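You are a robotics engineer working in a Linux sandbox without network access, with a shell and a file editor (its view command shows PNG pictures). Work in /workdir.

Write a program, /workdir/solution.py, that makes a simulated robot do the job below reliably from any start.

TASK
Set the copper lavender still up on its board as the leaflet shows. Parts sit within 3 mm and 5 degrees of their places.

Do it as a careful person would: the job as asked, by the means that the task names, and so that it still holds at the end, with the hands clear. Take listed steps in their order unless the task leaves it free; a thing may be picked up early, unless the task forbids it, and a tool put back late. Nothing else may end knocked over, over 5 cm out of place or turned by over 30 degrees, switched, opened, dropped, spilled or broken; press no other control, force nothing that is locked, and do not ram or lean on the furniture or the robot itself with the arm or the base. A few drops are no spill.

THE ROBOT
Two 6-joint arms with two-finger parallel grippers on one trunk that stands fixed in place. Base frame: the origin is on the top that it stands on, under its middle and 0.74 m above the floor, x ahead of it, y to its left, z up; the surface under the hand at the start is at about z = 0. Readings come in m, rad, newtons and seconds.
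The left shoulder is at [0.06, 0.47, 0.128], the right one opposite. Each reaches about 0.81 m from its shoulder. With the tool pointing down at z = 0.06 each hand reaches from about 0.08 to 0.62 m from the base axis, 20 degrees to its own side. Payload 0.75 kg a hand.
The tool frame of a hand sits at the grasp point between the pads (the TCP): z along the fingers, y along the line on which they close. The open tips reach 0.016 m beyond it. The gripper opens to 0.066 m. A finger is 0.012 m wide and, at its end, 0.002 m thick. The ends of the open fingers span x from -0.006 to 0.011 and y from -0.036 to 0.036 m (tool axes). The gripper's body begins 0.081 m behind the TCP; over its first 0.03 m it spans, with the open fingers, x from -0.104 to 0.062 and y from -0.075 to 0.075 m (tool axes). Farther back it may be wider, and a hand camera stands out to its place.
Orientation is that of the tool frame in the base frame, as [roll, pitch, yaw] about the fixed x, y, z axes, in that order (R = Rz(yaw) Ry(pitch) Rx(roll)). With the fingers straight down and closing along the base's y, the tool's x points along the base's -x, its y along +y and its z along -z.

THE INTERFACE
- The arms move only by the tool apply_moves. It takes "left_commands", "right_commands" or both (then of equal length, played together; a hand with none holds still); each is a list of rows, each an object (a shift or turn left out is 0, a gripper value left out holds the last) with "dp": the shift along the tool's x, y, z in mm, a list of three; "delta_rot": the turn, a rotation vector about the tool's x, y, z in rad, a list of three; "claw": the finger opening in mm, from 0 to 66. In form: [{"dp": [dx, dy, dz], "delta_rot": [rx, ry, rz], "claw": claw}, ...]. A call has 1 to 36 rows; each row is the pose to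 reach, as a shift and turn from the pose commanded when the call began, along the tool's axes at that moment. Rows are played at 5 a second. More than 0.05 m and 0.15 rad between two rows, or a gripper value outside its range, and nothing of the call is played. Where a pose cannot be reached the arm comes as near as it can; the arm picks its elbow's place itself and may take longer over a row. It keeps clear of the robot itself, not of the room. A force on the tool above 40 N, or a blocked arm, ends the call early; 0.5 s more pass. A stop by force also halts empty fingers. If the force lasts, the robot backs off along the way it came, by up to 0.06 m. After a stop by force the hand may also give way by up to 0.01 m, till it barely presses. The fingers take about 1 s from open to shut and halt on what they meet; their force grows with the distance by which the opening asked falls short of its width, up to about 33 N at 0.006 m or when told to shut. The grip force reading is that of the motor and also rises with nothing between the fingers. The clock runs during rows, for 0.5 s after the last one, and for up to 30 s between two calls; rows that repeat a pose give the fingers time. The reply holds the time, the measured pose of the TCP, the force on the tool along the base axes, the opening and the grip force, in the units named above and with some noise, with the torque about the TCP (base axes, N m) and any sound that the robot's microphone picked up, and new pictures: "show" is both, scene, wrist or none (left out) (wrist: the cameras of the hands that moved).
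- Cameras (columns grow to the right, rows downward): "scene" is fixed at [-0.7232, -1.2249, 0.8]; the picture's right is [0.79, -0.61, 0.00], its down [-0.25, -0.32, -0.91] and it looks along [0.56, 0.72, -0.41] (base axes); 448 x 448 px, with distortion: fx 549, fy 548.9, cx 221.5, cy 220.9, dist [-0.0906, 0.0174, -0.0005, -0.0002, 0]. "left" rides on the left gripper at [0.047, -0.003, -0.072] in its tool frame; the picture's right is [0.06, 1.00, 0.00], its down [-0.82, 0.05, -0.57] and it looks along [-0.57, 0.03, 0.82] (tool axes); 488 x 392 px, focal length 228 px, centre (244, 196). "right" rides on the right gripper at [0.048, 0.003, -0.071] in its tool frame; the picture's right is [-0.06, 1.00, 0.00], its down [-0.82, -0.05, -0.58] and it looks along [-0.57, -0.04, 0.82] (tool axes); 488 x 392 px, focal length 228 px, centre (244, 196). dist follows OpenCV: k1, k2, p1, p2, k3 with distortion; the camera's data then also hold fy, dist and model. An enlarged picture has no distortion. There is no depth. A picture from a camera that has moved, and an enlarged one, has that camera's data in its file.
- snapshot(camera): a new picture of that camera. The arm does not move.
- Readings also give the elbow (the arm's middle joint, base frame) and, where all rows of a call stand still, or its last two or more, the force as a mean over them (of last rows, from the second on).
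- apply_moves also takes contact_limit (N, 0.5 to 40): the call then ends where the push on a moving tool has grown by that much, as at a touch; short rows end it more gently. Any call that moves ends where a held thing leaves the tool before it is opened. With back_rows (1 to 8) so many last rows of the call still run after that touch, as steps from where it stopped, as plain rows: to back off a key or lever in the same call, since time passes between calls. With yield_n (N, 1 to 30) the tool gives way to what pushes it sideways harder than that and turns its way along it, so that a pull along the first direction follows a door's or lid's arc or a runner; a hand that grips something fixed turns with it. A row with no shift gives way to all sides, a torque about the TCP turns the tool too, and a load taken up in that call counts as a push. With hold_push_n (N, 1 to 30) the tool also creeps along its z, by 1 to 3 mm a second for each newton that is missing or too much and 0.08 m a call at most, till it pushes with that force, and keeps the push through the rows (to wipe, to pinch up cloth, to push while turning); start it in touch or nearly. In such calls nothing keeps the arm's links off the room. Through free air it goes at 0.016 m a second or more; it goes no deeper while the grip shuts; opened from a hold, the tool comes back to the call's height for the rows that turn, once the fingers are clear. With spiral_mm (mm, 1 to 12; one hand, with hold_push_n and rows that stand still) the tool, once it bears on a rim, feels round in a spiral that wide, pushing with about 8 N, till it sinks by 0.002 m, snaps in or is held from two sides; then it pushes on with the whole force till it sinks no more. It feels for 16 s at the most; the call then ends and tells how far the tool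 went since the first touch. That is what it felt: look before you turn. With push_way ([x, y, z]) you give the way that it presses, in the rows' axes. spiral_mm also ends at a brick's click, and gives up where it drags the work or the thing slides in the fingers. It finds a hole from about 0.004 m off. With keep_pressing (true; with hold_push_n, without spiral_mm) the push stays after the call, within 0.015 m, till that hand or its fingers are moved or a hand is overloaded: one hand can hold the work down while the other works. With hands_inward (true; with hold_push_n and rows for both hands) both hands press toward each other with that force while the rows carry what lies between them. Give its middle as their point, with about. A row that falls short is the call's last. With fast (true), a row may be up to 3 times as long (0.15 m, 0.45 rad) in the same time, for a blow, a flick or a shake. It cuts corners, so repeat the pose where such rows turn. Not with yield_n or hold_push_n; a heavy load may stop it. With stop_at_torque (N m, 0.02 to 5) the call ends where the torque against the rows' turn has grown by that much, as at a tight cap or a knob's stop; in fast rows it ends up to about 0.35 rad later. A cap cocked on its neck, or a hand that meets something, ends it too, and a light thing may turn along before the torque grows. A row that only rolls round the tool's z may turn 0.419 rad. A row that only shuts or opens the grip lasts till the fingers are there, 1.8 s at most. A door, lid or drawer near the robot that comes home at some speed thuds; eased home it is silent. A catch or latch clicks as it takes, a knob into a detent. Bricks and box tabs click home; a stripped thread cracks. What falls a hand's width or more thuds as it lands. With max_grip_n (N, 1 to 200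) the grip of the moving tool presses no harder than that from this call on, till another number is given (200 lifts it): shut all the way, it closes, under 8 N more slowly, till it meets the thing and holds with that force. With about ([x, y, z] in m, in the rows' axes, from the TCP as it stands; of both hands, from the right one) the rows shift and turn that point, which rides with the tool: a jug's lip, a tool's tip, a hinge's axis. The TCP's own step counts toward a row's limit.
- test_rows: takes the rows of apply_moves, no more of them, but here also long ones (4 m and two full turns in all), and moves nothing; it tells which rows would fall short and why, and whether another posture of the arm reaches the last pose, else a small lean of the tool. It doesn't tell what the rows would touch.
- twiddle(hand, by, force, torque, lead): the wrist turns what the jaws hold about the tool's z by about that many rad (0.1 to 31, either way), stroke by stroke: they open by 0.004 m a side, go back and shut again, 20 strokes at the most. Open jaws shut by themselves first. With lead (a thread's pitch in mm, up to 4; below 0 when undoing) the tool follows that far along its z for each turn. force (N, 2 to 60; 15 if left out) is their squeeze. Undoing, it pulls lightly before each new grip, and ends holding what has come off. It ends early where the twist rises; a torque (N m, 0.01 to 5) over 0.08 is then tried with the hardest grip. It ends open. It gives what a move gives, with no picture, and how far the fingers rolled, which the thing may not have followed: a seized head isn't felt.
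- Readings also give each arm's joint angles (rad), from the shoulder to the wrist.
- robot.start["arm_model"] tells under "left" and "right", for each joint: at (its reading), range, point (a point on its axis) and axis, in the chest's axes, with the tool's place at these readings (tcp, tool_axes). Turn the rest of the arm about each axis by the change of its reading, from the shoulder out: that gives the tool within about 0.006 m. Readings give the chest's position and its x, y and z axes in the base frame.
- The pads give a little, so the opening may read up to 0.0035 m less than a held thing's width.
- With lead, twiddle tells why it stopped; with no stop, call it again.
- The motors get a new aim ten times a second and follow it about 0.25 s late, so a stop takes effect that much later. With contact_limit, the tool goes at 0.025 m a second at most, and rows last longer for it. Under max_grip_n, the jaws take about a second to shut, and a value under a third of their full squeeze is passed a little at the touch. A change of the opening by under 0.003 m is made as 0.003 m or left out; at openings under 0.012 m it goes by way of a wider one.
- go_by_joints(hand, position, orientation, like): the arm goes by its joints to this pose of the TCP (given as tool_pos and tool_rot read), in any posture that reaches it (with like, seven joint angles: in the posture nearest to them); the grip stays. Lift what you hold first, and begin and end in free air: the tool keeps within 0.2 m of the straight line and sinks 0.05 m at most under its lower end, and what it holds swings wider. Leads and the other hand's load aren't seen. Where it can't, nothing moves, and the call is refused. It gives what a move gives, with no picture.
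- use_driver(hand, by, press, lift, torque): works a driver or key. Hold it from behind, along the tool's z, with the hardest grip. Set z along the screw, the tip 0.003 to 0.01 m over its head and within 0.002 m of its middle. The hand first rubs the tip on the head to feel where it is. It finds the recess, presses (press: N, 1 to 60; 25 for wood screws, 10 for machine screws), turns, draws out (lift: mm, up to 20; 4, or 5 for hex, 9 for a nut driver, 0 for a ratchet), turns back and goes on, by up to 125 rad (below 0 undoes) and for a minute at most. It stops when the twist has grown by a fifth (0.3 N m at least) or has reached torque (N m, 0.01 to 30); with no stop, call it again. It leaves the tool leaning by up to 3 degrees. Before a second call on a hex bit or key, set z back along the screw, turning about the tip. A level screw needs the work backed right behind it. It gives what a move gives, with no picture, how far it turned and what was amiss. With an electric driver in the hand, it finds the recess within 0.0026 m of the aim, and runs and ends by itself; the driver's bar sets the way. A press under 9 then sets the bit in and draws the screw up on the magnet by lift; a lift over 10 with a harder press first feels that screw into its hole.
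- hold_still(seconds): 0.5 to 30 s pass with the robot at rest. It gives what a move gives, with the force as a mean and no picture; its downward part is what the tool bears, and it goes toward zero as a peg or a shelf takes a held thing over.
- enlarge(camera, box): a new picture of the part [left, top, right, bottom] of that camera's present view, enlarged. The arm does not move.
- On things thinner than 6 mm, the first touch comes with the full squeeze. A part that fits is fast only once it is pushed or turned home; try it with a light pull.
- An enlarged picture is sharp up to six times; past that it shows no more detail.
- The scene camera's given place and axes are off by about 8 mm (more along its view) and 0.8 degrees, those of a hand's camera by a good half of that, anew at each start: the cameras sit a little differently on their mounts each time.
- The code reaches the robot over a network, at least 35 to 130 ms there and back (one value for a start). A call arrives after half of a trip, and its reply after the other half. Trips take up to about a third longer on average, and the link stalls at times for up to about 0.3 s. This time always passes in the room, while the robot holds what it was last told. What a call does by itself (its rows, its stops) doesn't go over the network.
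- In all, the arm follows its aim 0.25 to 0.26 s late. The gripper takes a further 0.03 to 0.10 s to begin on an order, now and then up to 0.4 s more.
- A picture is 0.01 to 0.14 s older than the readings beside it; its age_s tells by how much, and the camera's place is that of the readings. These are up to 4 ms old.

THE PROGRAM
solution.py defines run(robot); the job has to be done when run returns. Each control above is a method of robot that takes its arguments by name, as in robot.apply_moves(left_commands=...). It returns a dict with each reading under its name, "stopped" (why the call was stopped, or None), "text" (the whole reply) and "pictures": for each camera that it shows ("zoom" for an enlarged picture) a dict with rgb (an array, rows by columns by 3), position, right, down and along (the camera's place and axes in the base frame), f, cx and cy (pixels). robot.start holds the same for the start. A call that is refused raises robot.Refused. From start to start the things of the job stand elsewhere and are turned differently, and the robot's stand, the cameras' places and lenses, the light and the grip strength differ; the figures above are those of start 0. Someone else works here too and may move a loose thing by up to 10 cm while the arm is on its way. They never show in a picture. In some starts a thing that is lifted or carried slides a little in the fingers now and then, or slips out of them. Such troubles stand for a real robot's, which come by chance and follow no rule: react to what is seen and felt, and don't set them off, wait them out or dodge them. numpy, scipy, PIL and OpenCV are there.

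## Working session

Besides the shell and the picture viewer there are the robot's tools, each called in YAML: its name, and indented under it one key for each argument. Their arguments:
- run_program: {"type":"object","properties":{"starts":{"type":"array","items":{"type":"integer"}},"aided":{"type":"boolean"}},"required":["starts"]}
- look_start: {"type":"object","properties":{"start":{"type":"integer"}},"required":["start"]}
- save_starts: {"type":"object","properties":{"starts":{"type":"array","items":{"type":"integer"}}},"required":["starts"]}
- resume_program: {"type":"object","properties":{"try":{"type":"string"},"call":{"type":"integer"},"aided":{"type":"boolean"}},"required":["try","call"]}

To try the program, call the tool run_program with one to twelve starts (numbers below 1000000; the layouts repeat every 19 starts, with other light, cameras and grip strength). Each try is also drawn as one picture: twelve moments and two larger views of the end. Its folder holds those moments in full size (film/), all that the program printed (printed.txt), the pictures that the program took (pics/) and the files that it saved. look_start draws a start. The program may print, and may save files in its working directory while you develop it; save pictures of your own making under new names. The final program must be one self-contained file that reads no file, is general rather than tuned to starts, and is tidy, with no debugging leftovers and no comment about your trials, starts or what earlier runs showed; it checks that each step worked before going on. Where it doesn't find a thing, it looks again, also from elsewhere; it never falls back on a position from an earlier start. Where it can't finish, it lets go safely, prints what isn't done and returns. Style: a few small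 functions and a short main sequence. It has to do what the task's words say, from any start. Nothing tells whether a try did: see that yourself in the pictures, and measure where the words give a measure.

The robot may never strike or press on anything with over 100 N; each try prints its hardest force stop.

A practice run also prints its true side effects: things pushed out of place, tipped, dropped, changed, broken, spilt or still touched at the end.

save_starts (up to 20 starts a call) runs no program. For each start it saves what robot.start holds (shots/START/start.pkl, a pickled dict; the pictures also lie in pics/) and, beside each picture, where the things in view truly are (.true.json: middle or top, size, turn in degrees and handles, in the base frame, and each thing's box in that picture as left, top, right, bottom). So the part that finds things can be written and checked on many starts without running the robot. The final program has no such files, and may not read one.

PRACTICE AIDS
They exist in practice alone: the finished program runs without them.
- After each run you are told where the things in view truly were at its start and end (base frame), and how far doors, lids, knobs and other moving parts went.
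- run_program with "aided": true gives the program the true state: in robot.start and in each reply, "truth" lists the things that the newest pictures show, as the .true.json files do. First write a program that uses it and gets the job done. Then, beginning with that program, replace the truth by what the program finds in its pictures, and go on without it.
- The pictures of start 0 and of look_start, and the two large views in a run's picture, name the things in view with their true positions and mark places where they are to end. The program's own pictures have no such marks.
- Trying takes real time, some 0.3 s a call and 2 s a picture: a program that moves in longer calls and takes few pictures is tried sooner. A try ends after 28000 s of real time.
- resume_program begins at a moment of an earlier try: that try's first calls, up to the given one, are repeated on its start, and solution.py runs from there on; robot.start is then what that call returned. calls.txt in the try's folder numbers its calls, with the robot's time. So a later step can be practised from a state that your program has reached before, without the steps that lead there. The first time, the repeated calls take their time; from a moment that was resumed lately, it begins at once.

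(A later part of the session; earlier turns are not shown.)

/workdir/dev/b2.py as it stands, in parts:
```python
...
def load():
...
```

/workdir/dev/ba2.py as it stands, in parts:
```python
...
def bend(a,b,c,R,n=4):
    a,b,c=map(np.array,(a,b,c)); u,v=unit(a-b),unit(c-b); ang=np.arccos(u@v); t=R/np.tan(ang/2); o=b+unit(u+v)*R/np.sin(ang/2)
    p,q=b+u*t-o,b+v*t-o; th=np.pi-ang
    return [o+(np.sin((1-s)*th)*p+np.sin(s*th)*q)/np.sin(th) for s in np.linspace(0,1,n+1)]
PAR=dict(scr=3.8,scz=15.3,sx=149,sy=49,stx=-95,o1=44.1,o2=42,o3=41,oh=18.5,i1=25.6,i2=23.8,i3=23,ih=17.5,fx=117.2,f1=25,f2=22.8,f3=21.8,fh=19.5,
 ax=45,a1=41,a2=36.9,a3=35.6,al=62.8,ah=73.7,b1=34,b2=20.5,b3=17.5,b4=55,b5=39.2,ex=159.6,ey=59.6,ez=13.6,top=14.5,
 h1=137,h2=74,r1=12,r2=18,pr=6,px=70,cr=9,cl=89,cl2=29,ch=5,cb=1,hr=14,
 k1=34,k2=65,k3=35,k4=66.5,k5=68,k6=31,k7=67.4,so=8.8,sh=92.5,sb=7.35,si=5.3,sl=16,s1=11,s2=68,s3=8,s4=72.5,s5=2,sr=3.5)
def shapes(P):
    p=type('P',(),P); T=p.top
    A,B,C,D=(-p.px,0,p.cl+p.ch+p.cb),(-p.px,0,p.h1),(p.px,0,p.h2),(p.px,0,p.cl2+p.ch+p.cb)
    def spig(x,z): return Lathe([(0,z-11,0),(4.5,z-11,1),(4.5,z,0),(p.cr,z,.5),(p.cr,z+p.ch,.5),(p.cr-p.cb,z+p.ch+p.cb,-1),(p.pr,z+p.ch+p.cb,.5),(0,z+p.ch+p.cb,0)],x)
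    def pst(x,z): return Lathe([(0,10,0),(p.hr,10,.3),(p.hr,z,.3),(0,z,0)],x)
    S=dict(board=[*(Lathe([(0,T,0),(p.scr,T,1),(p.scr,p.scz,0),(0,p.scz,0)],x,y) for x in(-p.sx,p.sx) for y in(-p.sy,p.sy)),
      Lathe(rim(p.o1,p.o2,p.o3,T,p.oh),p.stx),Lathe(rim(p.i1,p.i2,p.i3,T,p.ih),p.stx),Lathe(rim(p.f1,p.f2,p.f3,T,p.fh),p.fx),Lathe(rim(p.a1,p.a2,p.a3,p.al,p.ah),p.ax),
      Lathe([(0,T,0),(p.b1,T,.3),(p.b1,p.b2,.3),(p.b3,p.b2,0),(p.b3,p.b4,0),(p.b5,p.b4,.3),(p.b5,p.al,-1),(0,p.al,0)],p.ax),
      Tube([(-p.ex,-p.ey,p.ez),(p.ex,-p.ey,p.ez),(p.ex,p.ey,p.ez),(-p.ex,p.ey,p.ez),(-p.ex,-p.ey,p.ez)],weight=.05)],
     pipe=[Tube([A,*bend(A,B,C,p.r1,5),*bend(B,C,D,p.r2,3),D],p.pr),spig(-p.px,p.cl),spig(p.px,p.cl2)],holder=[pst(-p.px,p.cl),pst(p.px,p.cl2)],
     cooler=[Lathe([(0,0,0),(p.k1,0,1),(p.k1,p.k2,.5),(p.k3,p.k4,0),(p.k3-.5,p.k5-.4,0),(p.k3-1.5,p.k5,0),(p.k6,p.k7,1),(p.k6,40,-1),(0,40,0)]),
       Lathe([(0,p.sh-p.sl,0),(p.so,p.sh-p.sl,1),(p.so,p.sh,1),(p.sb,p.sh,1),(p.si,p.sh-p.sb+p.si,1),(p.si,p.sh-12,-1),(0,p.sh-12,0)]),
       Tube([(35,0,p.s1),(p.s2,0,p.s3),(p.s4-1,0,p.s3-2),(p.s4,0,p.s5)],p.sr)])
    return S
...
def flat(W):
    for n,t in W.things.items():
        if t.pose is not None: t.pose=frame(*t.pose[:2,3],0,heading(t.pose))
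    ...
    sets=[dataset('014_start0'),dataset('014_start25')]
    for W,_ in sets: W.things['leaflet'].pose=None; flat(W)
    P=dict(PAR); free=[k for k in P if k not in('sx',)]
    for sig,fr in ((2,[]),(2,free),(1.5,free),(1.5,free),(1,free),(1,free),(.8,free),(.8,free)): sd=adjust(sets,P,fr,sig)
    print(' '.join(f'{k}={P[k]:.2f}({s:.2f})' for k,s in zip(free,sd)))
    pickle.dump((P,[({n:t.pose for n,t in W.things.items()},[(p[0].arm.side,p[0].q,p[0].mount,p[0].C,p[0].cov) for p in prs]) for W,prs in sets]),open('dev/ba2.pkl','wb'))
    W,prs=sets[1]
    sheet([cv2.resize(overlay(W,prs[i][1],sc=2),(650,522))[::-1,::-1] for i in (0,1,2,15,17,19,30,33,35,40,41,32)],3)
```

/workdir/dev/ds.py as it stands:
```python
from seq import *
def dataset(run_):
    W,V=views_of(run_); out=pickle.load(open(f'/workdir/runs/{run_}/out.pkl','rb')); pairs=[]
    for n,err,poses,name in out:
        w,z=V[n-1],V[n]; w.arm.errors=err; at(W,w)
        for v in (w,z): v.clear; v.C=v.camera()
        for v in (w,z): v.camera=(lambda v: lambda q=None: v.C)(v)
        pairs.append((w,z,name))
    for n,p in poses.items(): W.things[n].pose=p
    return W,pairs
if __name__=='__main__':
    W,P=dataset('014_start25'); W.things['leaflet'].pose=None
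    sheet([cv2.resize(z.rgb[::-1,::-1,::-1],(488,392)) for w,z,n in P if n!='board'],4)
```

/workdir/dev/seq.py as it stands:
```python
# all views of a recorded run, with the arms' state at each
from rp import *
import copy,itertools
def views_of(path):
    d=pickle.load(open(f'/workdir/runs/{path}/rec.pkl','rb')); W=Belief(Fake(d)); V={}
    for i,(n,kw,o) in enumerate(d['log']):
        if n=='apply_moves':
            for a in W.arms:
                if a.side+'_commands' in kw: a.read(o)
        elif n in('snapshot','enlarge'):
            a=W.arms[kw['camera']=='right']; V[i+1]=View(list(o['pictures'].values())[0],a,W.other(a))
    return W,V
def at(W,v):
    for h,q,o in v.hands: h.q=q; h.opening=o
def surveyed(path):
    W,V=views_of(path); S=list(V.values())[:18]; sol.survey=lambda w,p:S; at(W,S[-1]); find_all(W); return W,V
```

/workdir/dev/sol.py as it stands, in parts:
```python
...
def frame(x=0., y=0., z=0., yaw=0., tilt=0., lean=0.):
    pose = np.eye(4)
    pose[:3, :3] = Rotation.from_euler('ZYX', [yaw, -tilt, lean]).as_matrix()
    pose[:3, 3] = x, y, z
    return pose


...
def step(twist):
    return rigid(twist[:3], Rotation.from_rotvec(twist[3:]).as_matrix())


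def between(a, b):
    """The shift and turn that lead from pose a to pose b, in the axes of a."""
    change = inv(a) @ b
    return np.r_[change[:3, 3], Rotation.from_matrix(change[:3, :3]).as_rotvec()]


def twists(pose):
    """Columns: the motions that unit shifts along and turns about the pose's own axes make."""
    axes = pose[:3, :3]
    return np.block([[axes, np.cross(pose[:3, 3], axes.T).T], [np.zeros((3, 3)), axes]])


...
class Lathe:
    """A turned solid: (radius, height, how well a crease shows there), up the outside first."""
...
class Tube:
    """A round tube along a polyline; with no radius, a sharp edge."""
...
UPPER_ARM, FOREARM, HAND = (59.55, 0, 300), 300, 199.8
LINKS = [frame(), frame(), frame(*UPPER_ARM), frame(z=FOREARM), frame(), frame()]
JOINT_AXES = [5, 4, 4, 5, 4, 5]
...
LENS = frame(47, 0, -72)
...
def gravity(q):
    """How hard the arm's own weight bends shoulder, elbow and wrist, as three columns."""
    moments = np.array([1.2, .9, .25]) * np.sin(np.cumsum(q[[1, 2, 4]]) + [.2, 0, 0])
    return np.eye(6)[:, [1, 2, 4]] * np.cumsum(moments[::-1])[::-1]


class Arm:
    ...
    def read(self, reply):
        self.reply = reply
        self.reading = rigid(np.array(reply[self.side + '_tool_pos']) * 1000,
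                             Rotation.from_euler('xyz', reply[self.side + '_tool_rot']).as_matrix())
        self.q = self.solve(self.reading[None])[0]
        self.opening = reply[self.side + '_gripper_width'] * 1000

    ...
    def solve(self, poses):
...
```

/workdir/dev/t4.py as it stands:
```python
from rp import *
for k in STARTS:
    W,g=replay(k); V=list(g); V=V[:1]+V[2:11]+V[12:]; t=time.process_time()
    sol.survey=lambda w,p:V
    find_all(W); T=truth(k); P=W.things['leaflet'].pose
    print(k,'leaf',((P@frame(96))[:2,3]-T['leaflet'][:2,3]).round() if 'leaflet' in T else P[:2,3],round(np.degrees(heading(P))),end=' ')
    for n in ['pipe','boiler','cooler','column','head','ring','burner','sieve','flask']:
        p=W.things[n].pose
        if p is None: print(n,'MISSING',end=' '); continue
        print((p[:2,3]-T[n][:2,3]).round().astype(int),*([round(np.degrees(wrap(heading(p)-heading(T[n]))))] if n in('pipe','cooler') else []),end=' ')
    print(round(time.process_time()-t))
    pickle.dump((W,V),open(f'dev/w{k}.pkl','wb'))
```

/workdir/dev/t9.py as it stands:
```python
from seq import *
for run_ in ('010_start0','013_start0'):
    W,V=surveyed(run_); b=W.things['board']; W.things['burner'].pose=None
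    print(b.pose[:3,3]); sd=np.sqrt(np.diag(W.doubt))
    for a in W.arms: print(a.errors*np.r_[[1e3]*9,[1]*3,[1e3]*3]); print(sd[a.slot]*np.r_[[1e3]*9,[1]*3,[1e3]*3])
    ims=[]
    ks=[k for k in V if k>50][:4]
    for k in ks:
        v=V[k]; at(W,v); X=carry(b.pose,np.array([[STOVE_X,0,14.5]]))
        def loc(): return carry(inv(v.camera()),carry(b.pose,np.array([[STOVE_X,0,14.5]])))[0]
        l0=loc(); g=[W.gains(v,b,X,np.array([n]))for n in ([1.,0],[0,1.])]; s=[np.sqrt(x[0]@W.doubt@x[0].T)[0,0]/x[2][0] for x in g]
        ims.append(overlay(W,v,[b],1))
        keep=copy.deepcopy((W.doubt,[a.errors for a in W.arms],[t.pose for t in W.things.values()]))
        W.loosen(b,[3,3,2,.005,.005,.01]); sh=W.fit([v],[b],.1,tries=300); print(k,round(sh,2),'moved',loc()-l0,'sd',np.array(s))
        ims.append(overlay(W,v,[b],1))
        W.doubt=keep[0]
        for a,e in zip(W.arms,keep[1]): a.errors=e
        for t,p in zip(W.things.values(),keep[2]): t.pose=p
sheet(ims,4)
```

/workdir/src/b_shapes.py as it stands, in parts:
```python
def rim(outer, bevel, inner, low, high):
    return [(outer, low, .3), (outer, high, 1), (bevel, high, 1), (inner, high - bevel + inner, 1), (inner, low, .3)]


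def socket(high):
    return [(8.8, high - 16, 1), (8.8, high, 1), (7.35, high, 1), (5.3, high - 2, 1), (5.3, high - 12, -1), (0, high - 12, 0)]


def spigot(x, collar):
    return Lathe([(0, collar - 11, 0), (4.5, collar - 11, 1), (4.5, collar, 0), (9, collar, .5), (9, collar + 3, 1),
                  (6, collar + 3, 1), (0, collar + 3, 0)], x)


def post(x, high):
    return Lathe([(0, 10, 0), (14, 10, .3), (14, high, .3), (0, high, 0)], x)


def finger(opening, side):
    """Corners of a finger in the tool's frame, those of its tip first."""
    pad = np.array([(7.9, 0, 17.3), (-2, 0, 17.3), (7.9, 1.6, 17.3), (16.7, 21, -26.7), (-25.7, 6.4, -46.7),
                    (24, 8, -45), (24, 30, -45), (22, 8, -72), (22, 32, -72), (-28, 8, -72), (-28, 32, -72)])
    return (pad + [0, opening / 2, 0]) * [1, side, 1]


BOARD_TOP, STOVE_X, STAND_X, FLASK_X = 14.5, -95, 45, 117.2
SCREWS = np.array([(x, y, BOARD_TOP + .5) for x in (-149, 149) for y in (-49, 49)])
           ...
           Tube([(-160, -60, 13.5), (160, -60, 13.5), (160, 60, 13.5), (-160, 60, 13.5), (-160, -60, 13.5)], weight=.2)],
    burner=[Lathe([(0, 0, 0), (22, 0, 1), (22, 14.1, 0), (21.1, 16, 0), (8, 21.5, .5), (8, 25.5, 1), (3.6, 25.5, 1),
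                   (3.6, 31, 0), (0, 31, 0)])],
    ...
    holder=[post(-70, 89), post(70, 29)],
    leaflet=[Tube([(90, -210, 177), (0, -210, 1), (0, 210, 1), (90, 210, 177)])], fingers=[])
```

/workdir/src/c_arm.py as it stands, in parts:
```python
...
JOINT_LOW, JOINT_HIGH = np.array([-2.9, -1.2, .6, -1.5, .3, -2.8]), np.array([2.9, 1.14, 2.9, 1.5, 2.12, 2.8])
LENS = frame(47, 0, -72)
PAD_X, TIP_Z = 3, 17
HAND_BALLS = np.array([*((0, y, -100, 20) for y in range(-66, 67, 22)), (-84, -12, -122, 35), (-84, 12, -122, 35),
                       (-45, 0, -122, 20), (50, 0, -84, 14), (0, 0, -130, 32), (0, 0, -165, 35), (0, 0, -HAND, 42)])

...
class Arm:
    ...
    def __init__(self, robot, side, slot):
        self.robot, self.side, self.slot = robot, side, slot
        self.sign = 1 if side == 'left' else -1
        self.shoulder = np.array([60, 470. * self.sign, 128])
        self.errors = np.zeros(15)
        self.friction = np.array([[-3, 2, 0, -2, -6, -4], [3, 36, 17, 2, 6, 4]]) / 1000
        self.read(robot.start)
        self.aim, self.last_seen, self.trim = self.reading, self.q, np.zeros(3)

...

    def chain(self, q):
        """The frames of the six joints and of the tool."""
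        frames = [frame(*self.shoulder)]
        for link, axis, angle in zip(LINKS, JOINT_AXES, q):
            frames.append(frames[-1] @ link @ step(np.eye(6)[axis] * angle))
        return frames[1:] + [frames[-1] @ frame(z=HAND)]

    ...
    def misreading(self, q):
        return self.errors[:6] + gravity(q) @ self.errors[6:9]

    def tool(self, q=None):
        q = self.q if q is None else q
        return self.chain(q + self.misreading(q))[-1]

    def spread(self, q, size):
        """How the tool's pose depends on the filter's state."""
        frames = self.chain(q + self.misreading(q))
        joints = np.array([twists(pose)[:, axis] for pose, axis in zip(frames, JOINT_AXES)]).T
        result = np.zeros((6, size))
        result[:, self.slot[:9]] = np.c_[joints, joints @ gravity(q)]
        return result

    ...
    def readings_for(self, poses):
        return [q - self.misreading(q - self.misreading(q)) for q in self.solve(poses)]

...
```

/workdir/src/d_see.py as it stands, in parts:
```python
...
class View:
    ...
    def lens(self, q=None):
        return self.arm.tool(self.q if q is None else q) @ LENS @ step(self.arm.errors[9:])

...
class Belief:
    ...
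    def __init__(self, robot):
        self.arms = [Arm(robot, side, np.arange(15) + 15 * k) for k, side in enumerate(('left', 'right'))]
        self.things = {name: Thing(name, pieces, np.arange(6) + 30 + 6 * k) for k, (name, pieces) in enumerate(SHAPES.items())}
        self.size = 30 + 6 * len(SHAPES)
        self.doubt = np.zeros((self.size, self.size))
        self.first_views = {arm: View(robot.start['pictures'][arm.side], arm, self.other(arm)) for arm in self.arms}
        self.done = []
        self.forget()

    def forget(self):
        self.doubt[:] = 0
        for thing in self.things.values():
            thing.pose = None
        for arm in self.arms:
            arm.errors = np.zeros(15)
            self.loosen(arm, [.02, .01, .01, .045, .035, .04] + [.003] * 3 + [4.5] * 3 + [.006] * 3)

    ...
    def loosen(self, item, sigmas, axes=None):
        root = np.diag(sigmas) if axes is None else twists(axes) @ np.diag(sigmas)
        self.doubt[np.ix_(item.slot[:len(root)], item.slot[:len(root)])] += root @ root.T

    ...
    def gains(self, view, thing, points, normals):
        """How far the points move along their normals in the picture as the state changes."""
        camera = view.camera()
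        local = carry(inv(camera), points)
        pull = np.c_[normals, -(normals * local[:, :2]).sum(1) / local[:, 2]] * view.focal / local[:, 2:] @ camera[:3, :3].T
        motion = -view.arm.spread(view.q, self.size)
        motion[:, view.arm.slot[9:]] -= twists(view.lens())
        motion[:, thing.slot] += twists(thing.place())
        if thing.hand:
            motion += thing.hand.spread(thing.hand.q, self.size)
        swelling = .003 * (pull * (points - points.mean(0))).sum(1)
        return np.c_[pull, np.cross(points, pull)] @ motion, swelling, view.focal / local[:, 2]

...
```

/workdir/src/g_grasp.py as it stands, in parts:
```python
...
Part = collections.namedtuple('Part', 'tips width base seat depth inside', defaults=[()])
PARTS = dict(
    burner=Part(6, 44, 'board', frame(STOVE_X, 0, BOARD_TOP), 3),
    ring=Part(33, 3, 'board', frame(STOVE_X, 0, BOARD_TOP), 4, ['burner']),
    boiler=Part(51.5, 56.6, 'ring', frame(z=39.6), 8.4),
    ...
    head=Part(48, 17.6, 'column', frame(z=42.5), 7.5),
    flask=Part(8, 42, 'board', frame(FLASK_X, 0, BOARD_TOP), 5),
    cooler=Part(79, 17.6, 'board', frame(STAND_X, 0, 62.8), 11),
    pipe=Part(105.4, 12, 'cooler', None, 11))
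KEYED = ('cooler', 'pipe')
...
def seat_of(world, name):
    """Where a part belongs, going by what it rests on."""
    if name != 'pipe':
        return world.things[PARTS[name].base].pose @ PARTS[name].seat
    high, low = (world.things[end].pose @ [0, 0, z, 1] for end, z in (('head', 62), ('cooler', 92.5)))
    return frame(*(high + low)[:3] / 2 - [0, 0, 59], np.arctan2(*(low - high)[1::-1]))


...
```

View /workdir/view/a.png

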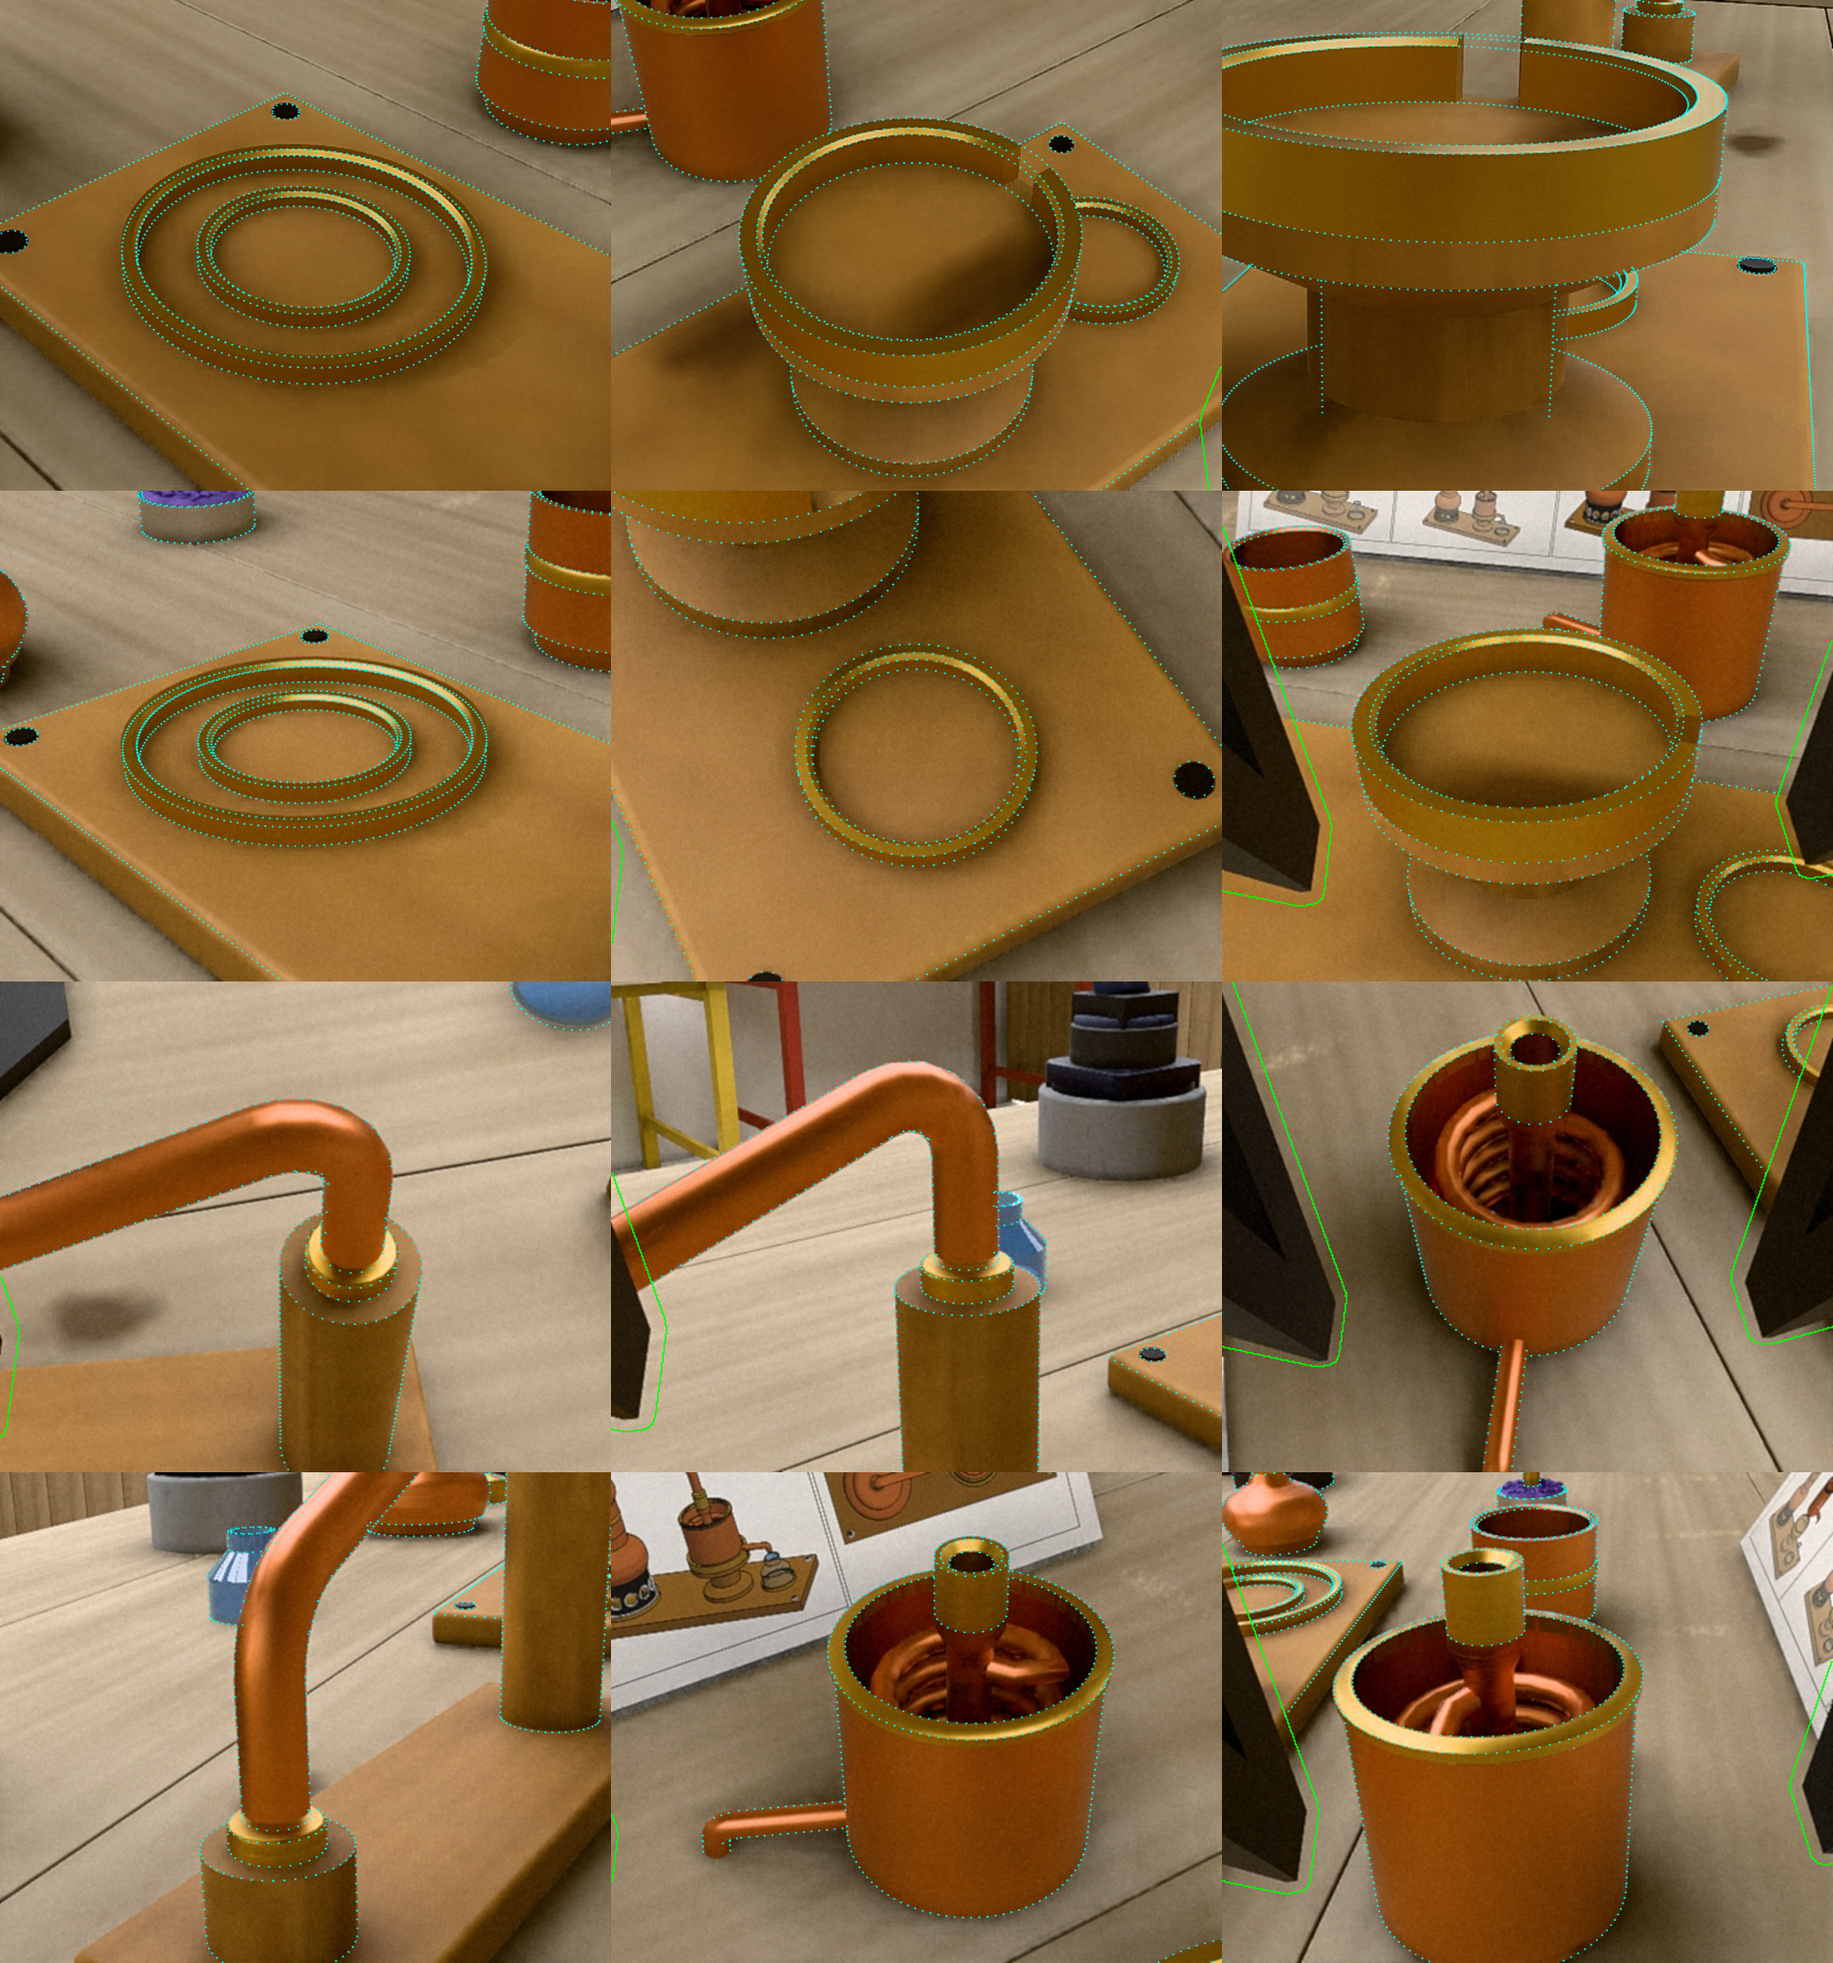

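```bash
cd /workdir && python3 - <<'E'
s=open('dev/ba2.py').read()
s=s.replace("P=dict(PAR); free=[k for k in P if k not in('sx',)]","""P=dict(PAR); P.update(top=14,scz=14.9,o1=44.2,o2=41.9,o3=40.7,oh=19,i1=26,i2=23.8,i3=22.7,ih=18,fh=19,al=62,ah=73,b2=20,b3=19,b4=56,b5=41,ez=12.7,h1=132.5,h2=73.8,r2=20.7,cl=88.3,cl2=28.6,ch=4.5,k1=34.8,k2=64.5,k3=36.1,k4=65.3,k5=66.4,k6=31.7,k7=66.4,so=9,sh=92,s1=9,s3=9,s5=1,sr=3.9,k0=.7)
    free=[k for k in P if k not in('sx','top','s5','s2')]""")
s=s.replace("(0,0,0),(p.k1,0,1),(p.k1,p.k2,.5)","(0,p.k0,0),(p.k1,p.k0,1),(p.k1,p.k2,.5)")
s=s.replace("for W,_ in sets: W.things['leaflet'].pose=None; flat(W)","""for W,_ in sets:
        W.things['leaflet'].pose=None; flat(W)
        for n in('burner','ring','boiler','column','sieve','head','flask'): W.things[n].prior=[.1,.1,1,1e7,1e7,10]""")
s=s.replace("((2,[]),(2,free),(1.5,free),(1.5,free),(1,free),(1,free),(.8,free),(.8,free))","((2,[]),(2,[]),(1.5,[]),(1,[]),(1,free),(.8,free),(.8,free),(.7,free))")
s=s.replace("    W,prs=sets[1]\n","    for W,_ in sets: print({n:round(float(t.pose[2,3]),2) for n,t in W.things.items() if t.pose is not None})\n    W,prs=sets[1]\n")
open('dev/ba2.py','w').write(s)
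E
OMP_NUM_THREADS=1 python3 dev/ba2.py | tail -4
cat > dev/k1.py <<'E'
from seq import *
from scipy.optimize import least_squares
P,D=pickle.load(open('dev/ba2.pkl','rb')); W,_=views_of('014_start0')
def model(arm,x,q,mount,mode):
    q2=q+x[:6]+gravity(q)@x[6:9]; k=21
    if 'ecc' in mode: q2=q2+x[k:k+6]*np.sin(q)+x[k+6:k+12]*np.cos(q); k+=12
    if 'gain' in mode: q2=q2+x[k:k+6]*q; k+=6
    fr=frame(*arm.shoulder)
    for j,(link,axis,angle) in enumerate(zip(LINKS,JOINT_AXES,q2)):
        fr=fr@link
        if 'len' in mode and j in(2,3,5): fr=fr@frame(z=x[k]*100); k+=1
        if 'link' in mode: fr=fr@step(x[k:k+6]*[100,100,100,1,1,1]); k+=6
        fr=fr@step(np.eye(6)[axis]*angle)
    return step(x[15:21]*[100,100,100,1,1,1])@fr@frame(z=HAND)@LENS@step(x[9:15]*[100,100,100,1,1,1])@mount
if __name__=='__main__':
  for mode,n in (('planar',21),('base',21),('gain',27),('ecc',33),('len',24),('link',57)):
    for poses,vs in D:
        for arm in W.arms:
            d=[v for v in vs if v[0]==arm.side]; wt=[np.linalg.cholesky(inv(v[4]+np.diag([.1**2]*3+[.0003**2]*3))).T for v in d]
            pri=np.r_[[.05]*6,[.01]*3,[.05]*3,[.01]*3,.2,.2,.05,.02,.02,.05,[.02]*(n-21)]
            if mode=='planar': pri[17:20]=1e-6
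            def res(x): return np.r_[np.concatenate([w@between(v[3],model(arm,x,v[1],v[2],mode)) for v,w in zip(d,wt)]),x/pri]
            r=least_squares(res,np.zeros(n),x_scale=pri,loss='soft_l1',f_scale=3); e=np.array([between(v[3],model(arm,r.x,v[1],v[2],mode)) for v in d])*[1,1,1,1e3,1e3,1e3]
            print(mode,arm.side,len(d),'rms',np.sqrt((e**2).mean(0)).round(1),'chi',round(np.sqrt(np.mean(r.fun**2)),2),(r.x*1000).round(0).astype(int) if mode in('base','gain','len') else '')
E
OMP_NUM_THREADS=1 python3 dev/k1.py
```

```text
{'board': 0.1, 'burner': 0.34, 'sieve': 0.25, 'pipe': 0.13, 'holder': 0.14, 'flask': 0.3, 'cooler': 0.13, 'ring': 0.47, 'boiler': 0.35, 'head': 0.38, 'column': 0.26}
scr=4.03(0.02) scz=14.77(0.04) sy=49.01(0.02) stx=-95.09(0.02) o1=44.55(0.01) o2=41.75(0.01) o3=40.52(0.01) oh=19.93(0.01) i1=26.06(0.01) i2=23.74(0.01) i3=22.71(0.01) ih=17.95(0.01) fx=117.10(0.02) f1=25.04(0.01) f2=22.78(0.01) f3=21.72(0.01) fh=18.97(0.01) ax=45.04(0.02) a1=41.01(0.01) a2=36.85(0.01) a3=35.62(0.01) al=62.03(0.02) ah=73.04(0.02) b1=34.00(0.01) b2=19.93(0.02) b3=19.07(0.04) b4=55.96(0.02) b5=40.95(0.01) ex=159.68(0.05) ey=59.64(0.03) ez=12.50(0.04) h1=131.82(0.09) h2=73.32(0.07) r1=11.91(0.09) r2=20.69(0.20) pr=6.07(0.01) px=69.97(0.04) cr=8.89(0.02) cl=87.93(0.07) cl2=28.06(0.05) ch=4.42(0.04) cb=1.05(0.07) hr=13.92(0.01) k1=34.81(0.02) k2=64.67(0.09) k3=36.15(0.02) k4=65.29(0.00) k5=66.37(0.04) k6=31.71(0.02) k7=66.45(0.03) so=9.00(0.02) sh=92.00(0.03) sb=7.47(0.03) si=5.34(0.03) sl=16.12(0.05) s1=8.90(0.13) s3=8.89(0.10) s4=72.38(0.13) sr=3.89(0.02) k0=0.65(0.05)
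{'board': -0.0, 'burner': 1.99, 'ring': 1.66, 'boiler': 0.92, 'column': 1.36, 'sieve': 0.27, 'head': 0.92, 'flask': 0.21, 'cooler': 0.1, 'pipe': 0.19, 'holder': 0.17}
{'board': -0.0, 'burner': 1.59, 'ring': 1.32, 'boiler': 1.05, 'column': 0.25, 'sieve': 1.48, 'head': 0.53, 'flask': -0.43, 'cooler': -0.02, 'pipe': 0.12, 'holder': 0.09}
planar left 15 rms [0.3 0.5 0.3 1.3 0.8 0.7] chi 1.91 
planar right 27 rms [0.6 1.6 0.4 5.6 1.8 2.4] chi 2.56 
planar left 15 rms [1.1 0.6 0.5 2.6 4.6 2.8] chi 2.45 
planar right 27 rms [0.7 1.1 0.6 2.3 3.  2.4] chi 3.05 
base left 15 rms [0.1 0.1 0.2 0.5 0.5 0.5] chi 0.95 [-17  -6   3  33 -51  55   1  -8  -1 -19   4  16   6   3   2 -26  -3   9   3   8  -9]
base right 27 rms [0.5 1.6 0.3 5.2 1.4 2.8] chi 2.29 [-10   8 -10  -9  32   1  -1  -2   4  18  -1   7   3   0   0  28   0 -10   2   1  -2]
base left 15 rms [1.1 0.5 0.4 2.6 4.5 2.6] chi 2.16 [ 20  -1   8 -64  14   8   1  -4   4  -7   0  20  -9  -3   0  41  -4  35  -3  -4   7]
base right 27 rms [0.7 1.  0.7 2.3 3.  2.6] chi 2.93 [  7   0   0 -17  -1 -31   0  -1   7  15  44   2  -9  -7  -2  -9 -12 -11   2   1   4]
gain left 15 rms [0.1 0.1 0.2 0.5 0.5 0.5] chi 0.8 [-16  -9  -8  33 -47  55   4  -3 -12 -24   5  16   6   4   2 -25   0   2   3   8  -8   1   0   2  -1   0  -1]
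gain right 27 rms [0.5 1.6 0.3 5.3 1.4 2.5] chi 2.11 [-10   4 -14  -9  33   1   2  -4  -6  18   0  -5   2   1   0  26  -4 -32   1   2  -2   0  -2   2   6   1   0]
gain left 15 rms [1.1 0.5 0.4 2.5 4.5 2.5] chi 2.06 [ 21  -2   4 -64  17   8   3  -3  -6  -9  -1  18  -9  -3   0  44  -5  35  -4  -5   7   1   0   1  -1  -1   0]
gain right 27 rms [0.7 1.  0.6 2.3 2.9 2.6] chi 2.83 [  7  -4  -1 -17  -3 -31   3  -5  19  14  44   3  -9  -7  -2  -8 -12 -13   2   1   4   1  -1   2   0   3   0]
ecc left 15 rms [0.1 0.1 0.2 0.4 0.4 0.6] chi 0.73 
ecc right 27 rms [0.5 1.6 0.4 5.4 1.4 2.3] chi 2.02 
ecc left 15 rms [1.1 0.5 0.4 2.5 4.6 2.4] chi 1.98 
ecc right 27 rms [0.7 1.  0.6 2.3 2.9 2.6] chi 2.77 
len left 15 rms [0.2 0.1 0.2 0.5 0.5 0.5] chi 0.85 [-17  -4  -4  33 -50  55   1  -2  -3 -23   5  16   6   3   2 -29   9   0   4   8  -8   7   5   2]
len right 27 rms [0.5 1.5 0.3 5.2 1.4 2.8] chi 2.24 [-10   8 -12  -9  33   1  -1  -1   2  18   0   8   3   1   0  27  -2 -12   3   1  -2   4   1   1]
len left 15 rms [1.1 0.5 0.4 2.5 4.6 2.6] chi 2.1 [ 19   0   5 -64  14   8   2  -1   4 -10  -1  18  -9  -3   0  39   6  34  -4  -4   7   5   7   3]
len right 27 rms [0.7 1.  0.6 2.2 2.9 2.5] chi 2.8 [  8  -4   0 -17   0 -31   1   0   8  14  45   6  -8  -7  -2 -11 -16  -9   2   1   4   3  10   1]
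link left 15 rms [0.1 0.1 0.1 0.5 0.4 0.5] chi 0.53 
link right 27 rms [0.5 1.6 0.3 5.3 1.5 2.6] chi 1.89 
link left 15 rms [1.1 0.5 0.4 2.4 4.5 2.5] chi 1.76 
link right 27 rms [0.7 1.  0.6 2.2 2.8 2.4] chi 2.57 
```

```bash
cd /workdir && cat > dev/k2.py <<'E'
from k1 import *
mode,n='base',21
for poses,vs in D:
    for arm in W.arms:
        d=[v for v in vs if v[0]==arm.side]; wt=[np.linalg.cholesky(inv(v[4]+np.diag([.1**2]*3+[.0003**2]*3))).T for v in d]
        pri=np.r_[[.05]*6,[.01]*3,[.05]*3,[.01]*3,.2,.2,.05,.02,.02,.05]
        def res(x): return np.r_[np.concatenate([w@between(v[3],model(arm,x,v[1],v[2],mode)) for v,w in zip(d,wt)]),x/pri]
        r=least_squares(res,np.zeros(n),x_scale=pri,loss='soft_l1',f_scale=1); r=least_squares(res,r.x,x_scale=pri,loss='cauchy',f_scale=2)
        print(arm.side,(r.x*1000).round().astype(int))
        for v,w in zip(d,wt):
            C=model(arm,r.x,v[1],v[2],mode); e=between(C,v[3]); J=np.array([between(C,model(arm,r.x,v[1]+1e-5*u,v[2],mode))/1e-5 for u in np.eye(6)]).T
            A=w@J; dq=np.linalg.solve(A.T@A+np.eye(6)/.01**2,A.T@w@e)
            if norm(w@e)>5: print('  q',v[1].round(2),'chi',round(norm(w@e)),'e',(e*[1,1,1,1e3,1e3,1e3]).round(1),'dq',(dq*1000).round(1),'sd',np.sqrt(np.diag(v[4]))[:3].max().round(1))
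E
OMP_NUM_THREADS=1 python3 dev/k2.py
```

```text
left [-17  -5   4  33 -51  55   1  -9  -1 -20   5  16   6   3   2 -25  -3  10   3   8  -9]
right [-10   8 -11  -9  32   1  -1  -2   3  18   0   6   3   0   0  28   0 -10   3   1  -2]
  q [ 0.3   0.18  1.29  0.17  1.64 -1.5 ] chi 5 e [ 0.1  1.1 -0.7  2.4 -1.  -3.3] dq [ 1.7 -1.4 -2.1 -2.7  0.8 -0.1] sd 0.4
  q [ 1.06  0.59  1.09 -0.49  1.71  2.06] chi 10 e [-0.1  1.9 -0.6  4.8  0.4  4.7] dq [-0.6 -5.2  2.1  2.2 -2.6  2. ] sd 0.2
  q [ 1.08 -0.08  1.83 -0.32  1.23  1.21] chi 10 e [ 0.5  0.7 -1.1 -2.3 -0.9 -3.6] dq [ 3.3  0.9 -4.8 -3.2  6.6  0.4] sd 0.4
  q [ 1.02 -0.36  2.1   0.11  1.48 -2.41] chi 17 e [ 1.9  7.8  0.7 25.3 -5.6  6.1] dq [ 20.3 -26.4   9.3 -13.6  -2.   29.4] sd 0.5
  q [ 1.16 -0.    2.05 -0.74  0.98  1.65] chi 18 e [  1.    0.9  -0.5  -5.1  -0.3 -11. ] dq [ 4.5  3.9 -7.7 -3.8 12.1 -5.3] sd 0.4
left [ 20   0   6 -64  14   8   1  -3   4  -7   0  18  -9  -3   0  40  -2  30  -2  -3   7]
  q [-1.    0.7   0.87 -0.23  1.4   1.05] chi 11 e [-0.7  1.   1.2  4.3  3.6  0.1] dq [-4.2  1.9 -3.7  5.9  0.4 -7.4] sd 0.1
  q [-0.9   0.22  1.54  0.01  1.34  1.2 ] chi 18 e [  3.9  -1.7  -0.9  -8.9 -17.1  -9.9] dq [ 12.3  12.8 -18.  -15.7  18.7  16.3] sd 0.4
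right [  7   0   1 -17  -1 -31   0  -2   8  15  45   1  -8  -7  -2  -9 -12 -11   3   1   4]
  q [ 0.9   0.68  0.81  0.15  1.66 -1.54] chi 21 e [-3.4  0.7 -1.7  0.6 13.4  6.9] dq [ -1.5  23.8 -47.8   0.3  36.2   0.6] sd 0.3
  q [ 0.7   0.01  1.68 -0.05  1.44 -1.62] chi 12 e [-0.4 -0.9 -0.2 -3.9  5.1  8.1] dq [-3.5  5.3 -6.   3.6  9.2 -0.2] sd 0.4
  q [ 0.41 -0.12  1.86  0.05  1.43 -2.54] chi 16 e [-0.6  3.1 -1.9  5.   3.6  3.7] dq [ 6.5 -4.4 -6.  -6.9  9.   8.6] sd 0.3
  q [ 0.1   0.21  1.76  0.38  1.69 -2.53] chi 23 e [ 0.2  4.   0.2  8.8 -0.9  7. ] dq [ 5.5 -9.9  0.  -5.   2.4 13.3] sd 0.3
  q [ 0.46 -0.4   1.68 -0.14  2.02 -0.72] chi 8 e [ 1.7 -0.6 -2.  -0.1 -5.  -2. ] dq [ 4.2 -6.1 -0.6 -4.   3.8  2.6] sd 0.4
  q [ 1.2   0.47  1.08 -0.24  1.62  1.71] chi 5 e [ 0.7  0.  -0.1 -0.5 -2.2 -2.7] dq [-0.1  4.7 -8.2  0.   6.5 -2. ] sd 0.2
```

```bash
cd /workdir && python3 - <<'E'
import sys; sys.path.insert(0,'dev')
from ba2 import bend
import numpy as np
A,B,C,D=(-70,0,93.5),(-70,0,131.8),(70,0,73.3),(70,0,33.5)
print([tuple(np.round(p,1).tolist()) for p in (*bend(A,B,C,11.9,5),*bend(B,C,D,20.7,3))])
s=open('src/b_shapes.py').read()
a=s.index('def socket'); b=s.index('def finger')
s=s[:a]+'''def socket(high):
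    return [(9, high - 16, 1), (9, high, 1), (7.45, high, 1), (5.35, high - 2.1, 1), (5.35, high - 12, -1), (0, high - 12, 0)]


def spigot(x, z):
    return Lathe([(0, z - 10, 0), (4.5, z - 10, 1), (4.5, z, 0), (8.9, z, .5), (8.9, z + 4.4, .5), (7.85, z + 5.5, -1),
                  (6, z + 5.5, .5), (0, z + 5.5, 0)], x)


def post(x, high):
    return Lathe([(0, 10, 0), (14, 10, .3), (14, high, .3), (0, high, 0)], x)


'''+s[b:]
a=s.index('BOARD_TOP, STOVE_X'); b=s.index('    burner=[')
s=s[:a]+'''BOARD_TOP, STOVE_X, STAND_X, FLASK_X = 14, -95, 45, 117.1
PIPE_ENDS = np.array([(-70, 0, 88), (70, 0, 28)])
PIPE_LINE = [(-70, 0, 93.5), (-70, 0, 113.9), (-69.1, 0, 118.5), (-66.4, 0, 122.4), (-62.6, 0, 125), (-58.1, 0, 125.8),
             (-53.5, 0, 124.9), (57.3, 0, 78.6), (64, 0, 74.1), (68.4, 0, 67.4), (70, 0, 59.5), (70, 0, 33.5)]
SHAPES = dict(
    board=[*(Lathe([(0, 14, 0), (4, 14, 1), (4, 14.8, 0), (0, 14.8, 0)], x, y) for x in (-149, 149) for y in (-49, 49)),
           Lathe(rim(44.55, 41.75, 40.5, 14, 20), STOVE_X), Lathe(rim(26.05, 23.75, 22.7, 14, 18), STOVE_X),
           Lathe(rim(25.05, 22.8, 21.7, 14, 19), FLASK_X), Lathe(rim(41, 36.85, 35.6, 62, 73), STAND_X),
           Lathe([(0, 14, 0), (34, 14, .3), (34, 20, .3), (19, 20, -1), (19, 56, 0), (41, 56, .3), (41, 62, -1), (0, 62, 0)], STAND_X),
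           Tube([(159.7 * x, 59.6 * y, 12.5) for x, y in ((-1, -1), (1, -1), (1, 1), (-1, 1), (-1, -1))], weight=.15)],
'''+s[b:]
a=s.index('    cooler=['); b=s.index('    leaflet=')
s=s[:a]+'''    cooler=[Lathe([(0, .65, 0), (34.8, .65, 1), (34.8, 64.7, .5), (36.15, 65.3, 0), (35.65, 66, 0), (34.65, 66.4, 0),
                   (31.7, 66.45, 1), (31.7, 40, -1), (0, 40, 0)]), Lathe([(0, 76, 0), *socket(92)]),
            Tube([(35, 0, 8.9), (68, 0, 8.9), (71.4, 0, 6.9), (72.4, 0, 1)], 3.9)],
    pipe=[Tube(PIPE_LINE, 6.05), *(spigot(x, z) for x, _, z in PIPE_ENDS)],
    holder=[post(x, z) for x, _, z in PIPE_ENDS],
'''+s[b:]
s=s.replace("leaflet=[Tube([(90, -210, 177), (0, -210, 1), (0, 210, 1), (90, 210, 177)])], fingers=[])","leaflet=[], fingers=[])")
open('src/b_shapes.py','w').write(s)

s=open('src/c_arm.py').read()
s=s.replace("self.errors = np.zeros(15)","self.errors = np.zeros(len(ARM_SIGMAS))")
s=s.replace("LENS = frame(47, 0, -72)\n","""LENS = frame(47, 0, -72)
JOINTS, SAG, MOUNT, FOOT = slice(6), slice(6, 9), slice(9, 15), slice(15, 21)
ARM_SIGMAS = [.02, .008, .01, .045, .035, .04, .003, .004, .004, 4.5, 4.5, 4.5, .006, .006, .006, 3, 3, 2, .004, .004, 0]
""")
s=s.replace('''    def chain(self, q):
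        """The frames of the six joints and of the tool."""
        frames = [frame(*self.shoulder)]''','''    def chain(self, q, foot=np.zeros(6)):
        """The frames of the shoulder, the six joints and the tool."""
        frames = [frame(*self.shoulder) @ step(foot)]''').replace("return frames[1:] + [frames[-1] @ frame(z=HAND)]","return frames + [frames[-1] @ frame(z=HAND)]")
s=s.replace("self.errors[:6] + gravity(q) @ self.errors[6:9]","self.errors[JOINTS] + gravity(q) @ self.errors[SAG]")
s=s.replace("return self.chain(q + self.misreading(q))[-1]","return self.chain(q + self.misreading(q), self.errors[FOOT])[-1]")
s=s.replace("""        frames = self.chain(q + self.misreading(q))
""","""        foot, *frames = self.chain(q + self.misreading(q), self.errors[FOOT])
""").replace("result[:, self.slot[:9]] = np.c_[joints, joints @ gravity(q)]","result[:, self.slot] = np.c_[joints, joints @ gravity(q), np.zeros((6, 6)), twists(foot)]")
s=s.replace("""        return [q - self.misreading(q - self.misreading(q)) for q in self.solve(poses)]""","""        foot = frame(*self.shoulder)
        angles = self.solve(foot @ inv(foot @ step(self.errors[FOOT])) @ poses)
        return [q - self.misreading(q - self.misreading(q)) for q in angles]""")
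open('src/c_arm.py','w').write(s)

s=open('src/d_see.py').read()
s=s.replace("self.arm.errors[9:]","self.arm.errors[MOUNT]").replace("view.arm.slot[9:]","view.arm.slot[MOUNT]")
s=s.replace("np.arange(15) + 15 * k","np.arange(21) + 21 * k").replace("np.arange(6) + 30 + 6 * k","np.arange(6) + 42 + 6 * k").replace("self.size = 30 +","self.size = 42 +")
s=s.replace("""            arm.errors = np.zeros(15)
            self.loosen(arm, [.02, .01, .01, .045, .035, .04] + [.003] * 3 + [4.5] * 3 + [.006] * 3)""","""            arm.errors = 0 * arm.errors
            self.loosen(arm, ARM_SIGMAS)""")
open('src/d_see.py','w').write(s)

s=open('src/g_grasp.py').read()
s=s.replace("Part(6, 44, 'board', frame(STOVE_X, 0, BOARD_TOP), 3)","Part(7, 44, 'board', frame(STOVE_X, 0, BOARD_TOP), 4)").replace("BOARD_TOP), 4, ['burner'])","BOARD_TOP), 6, ['burner'])")
s=s.replace("flask=Part(8,","flask=Part(9,").replace("frame(STAND_X, 0, 62.8)","frame(STAND_X, 0, 62)").replace("Part(105.4, 12, 'cooler', None, 11)","Part(102.5, 12, 'cooler', None, 10)")
s=s.replace("('cooler', 92.5)","('cooler', 92)").replace("[0, 0, 59]","PIPE_ENDS.mean(0)").replace("17.6","18")
open('src/g_grasp.py','w').write(s)
E
bash dev/mk.sh; OMP_NUM_THREADS=1 python3 dev/t4.py;  OMP_NUM_THREADS=1 python3 dev/t9.py | grep moved
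```

```text
[(-70.0, 0.0, 113.9), (-69.1, 0.0, 118.5), (-66.5, 0.0, 122.4), (-62.6, 0.0, 124.9), (-58.1, 0.0, 125.8), (-53.5, 0.0, 124.9), (57.3, 0.0, 78.6), (64.0, 0.0, 74.1), (68.4, 0.0, 67.4), (70.0, 0.0, 59.5)]
19 leaf [ 7. -7.] 2 [ 1 -5] -1 [10 -4] [-1  1] -1 [9 0] [ 9 -5] [7 0] [7 0] [ 7 -4] [5 2] 7
20 leaf [7. 3.] 2 [10 -1] 1 [ 9 -1] [ 8 -2] 0 [6 0] [9 4] [7 2] [6 2] [8 2] [ 9 -2] 7
21 leaf [-4.  2.] 4 [-4 -2] 0 [-5 -1] [-4 -1] 8 [-6 -1] [-6  1] [-6 -1] [-2 -2] [-6  0] [-1  2] 7
22 leaf [ 4. -4.] -4 [ 4 -5] 0 [ 6 -5] [ 4 -5] 0 [ 8 -3] [ 4 -2] [ 3 -2] [ 4 -1] [ 6 -3] [ 3 -3] 6
23 leaf [ 4. 14.] -2 [5 6] 1 [2 4] [1 8] 0 [-4  7] [-2  7] [-5  6] [-2  4] [-1  5] [2 2] 7
24 leaf [ 615. -100.] 2 [ 6 -2] 0 [7 0] [ 5 -2] 0 [1 1] [1 5] [ 5 -2] [1 0] [0 1] [ 3 -3] 7
25 leaf [-2.  4.] 2 [ 0 -1] 0 [-2  0] [-3  1] 1 [-3  0] [-4  0] [-4  1] [-4  0] [-3  1] [-2 -2] 10
27 leaf [8. 1.] 2 [6 0] 0 [9 2] [5 3] -1 [7 1] [ 6 -3] [8 2] [10 -1] [ 9 -2] [7 2] 7
30 leaf [605. -55.] 2 [-1  1] 0 [-2  3] [0 1] 0 [-1  5] [-2  4] [-2  3] [0 3] [-1  2] [0 1] 7
32 leaf [3. 2.] 2 [ 1 -5] -1 [ 4 -3] [ 0 -2] -1 [3 2] [0 4] [2 4] [2 2] [ 3 -1] [ 1 -4] 7Traceback (most recent call last):
  File "/workdir/dev/t9.py", line 5, in <module>
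    for a in W.arms: print(a.errors*np.r_[[1e3]*9,[1]*3,[1e3]*3]); print(sd[a.slot]*np.r_[[1e3]*9,[1]*3,[1e3]*3])
                           ~~~~~~~~^~~~~~~~~~~~~~~~~~~~~~~~~~~~~
ValueError: operands could not be broadcast together with shapes (21,) (15,) 
```

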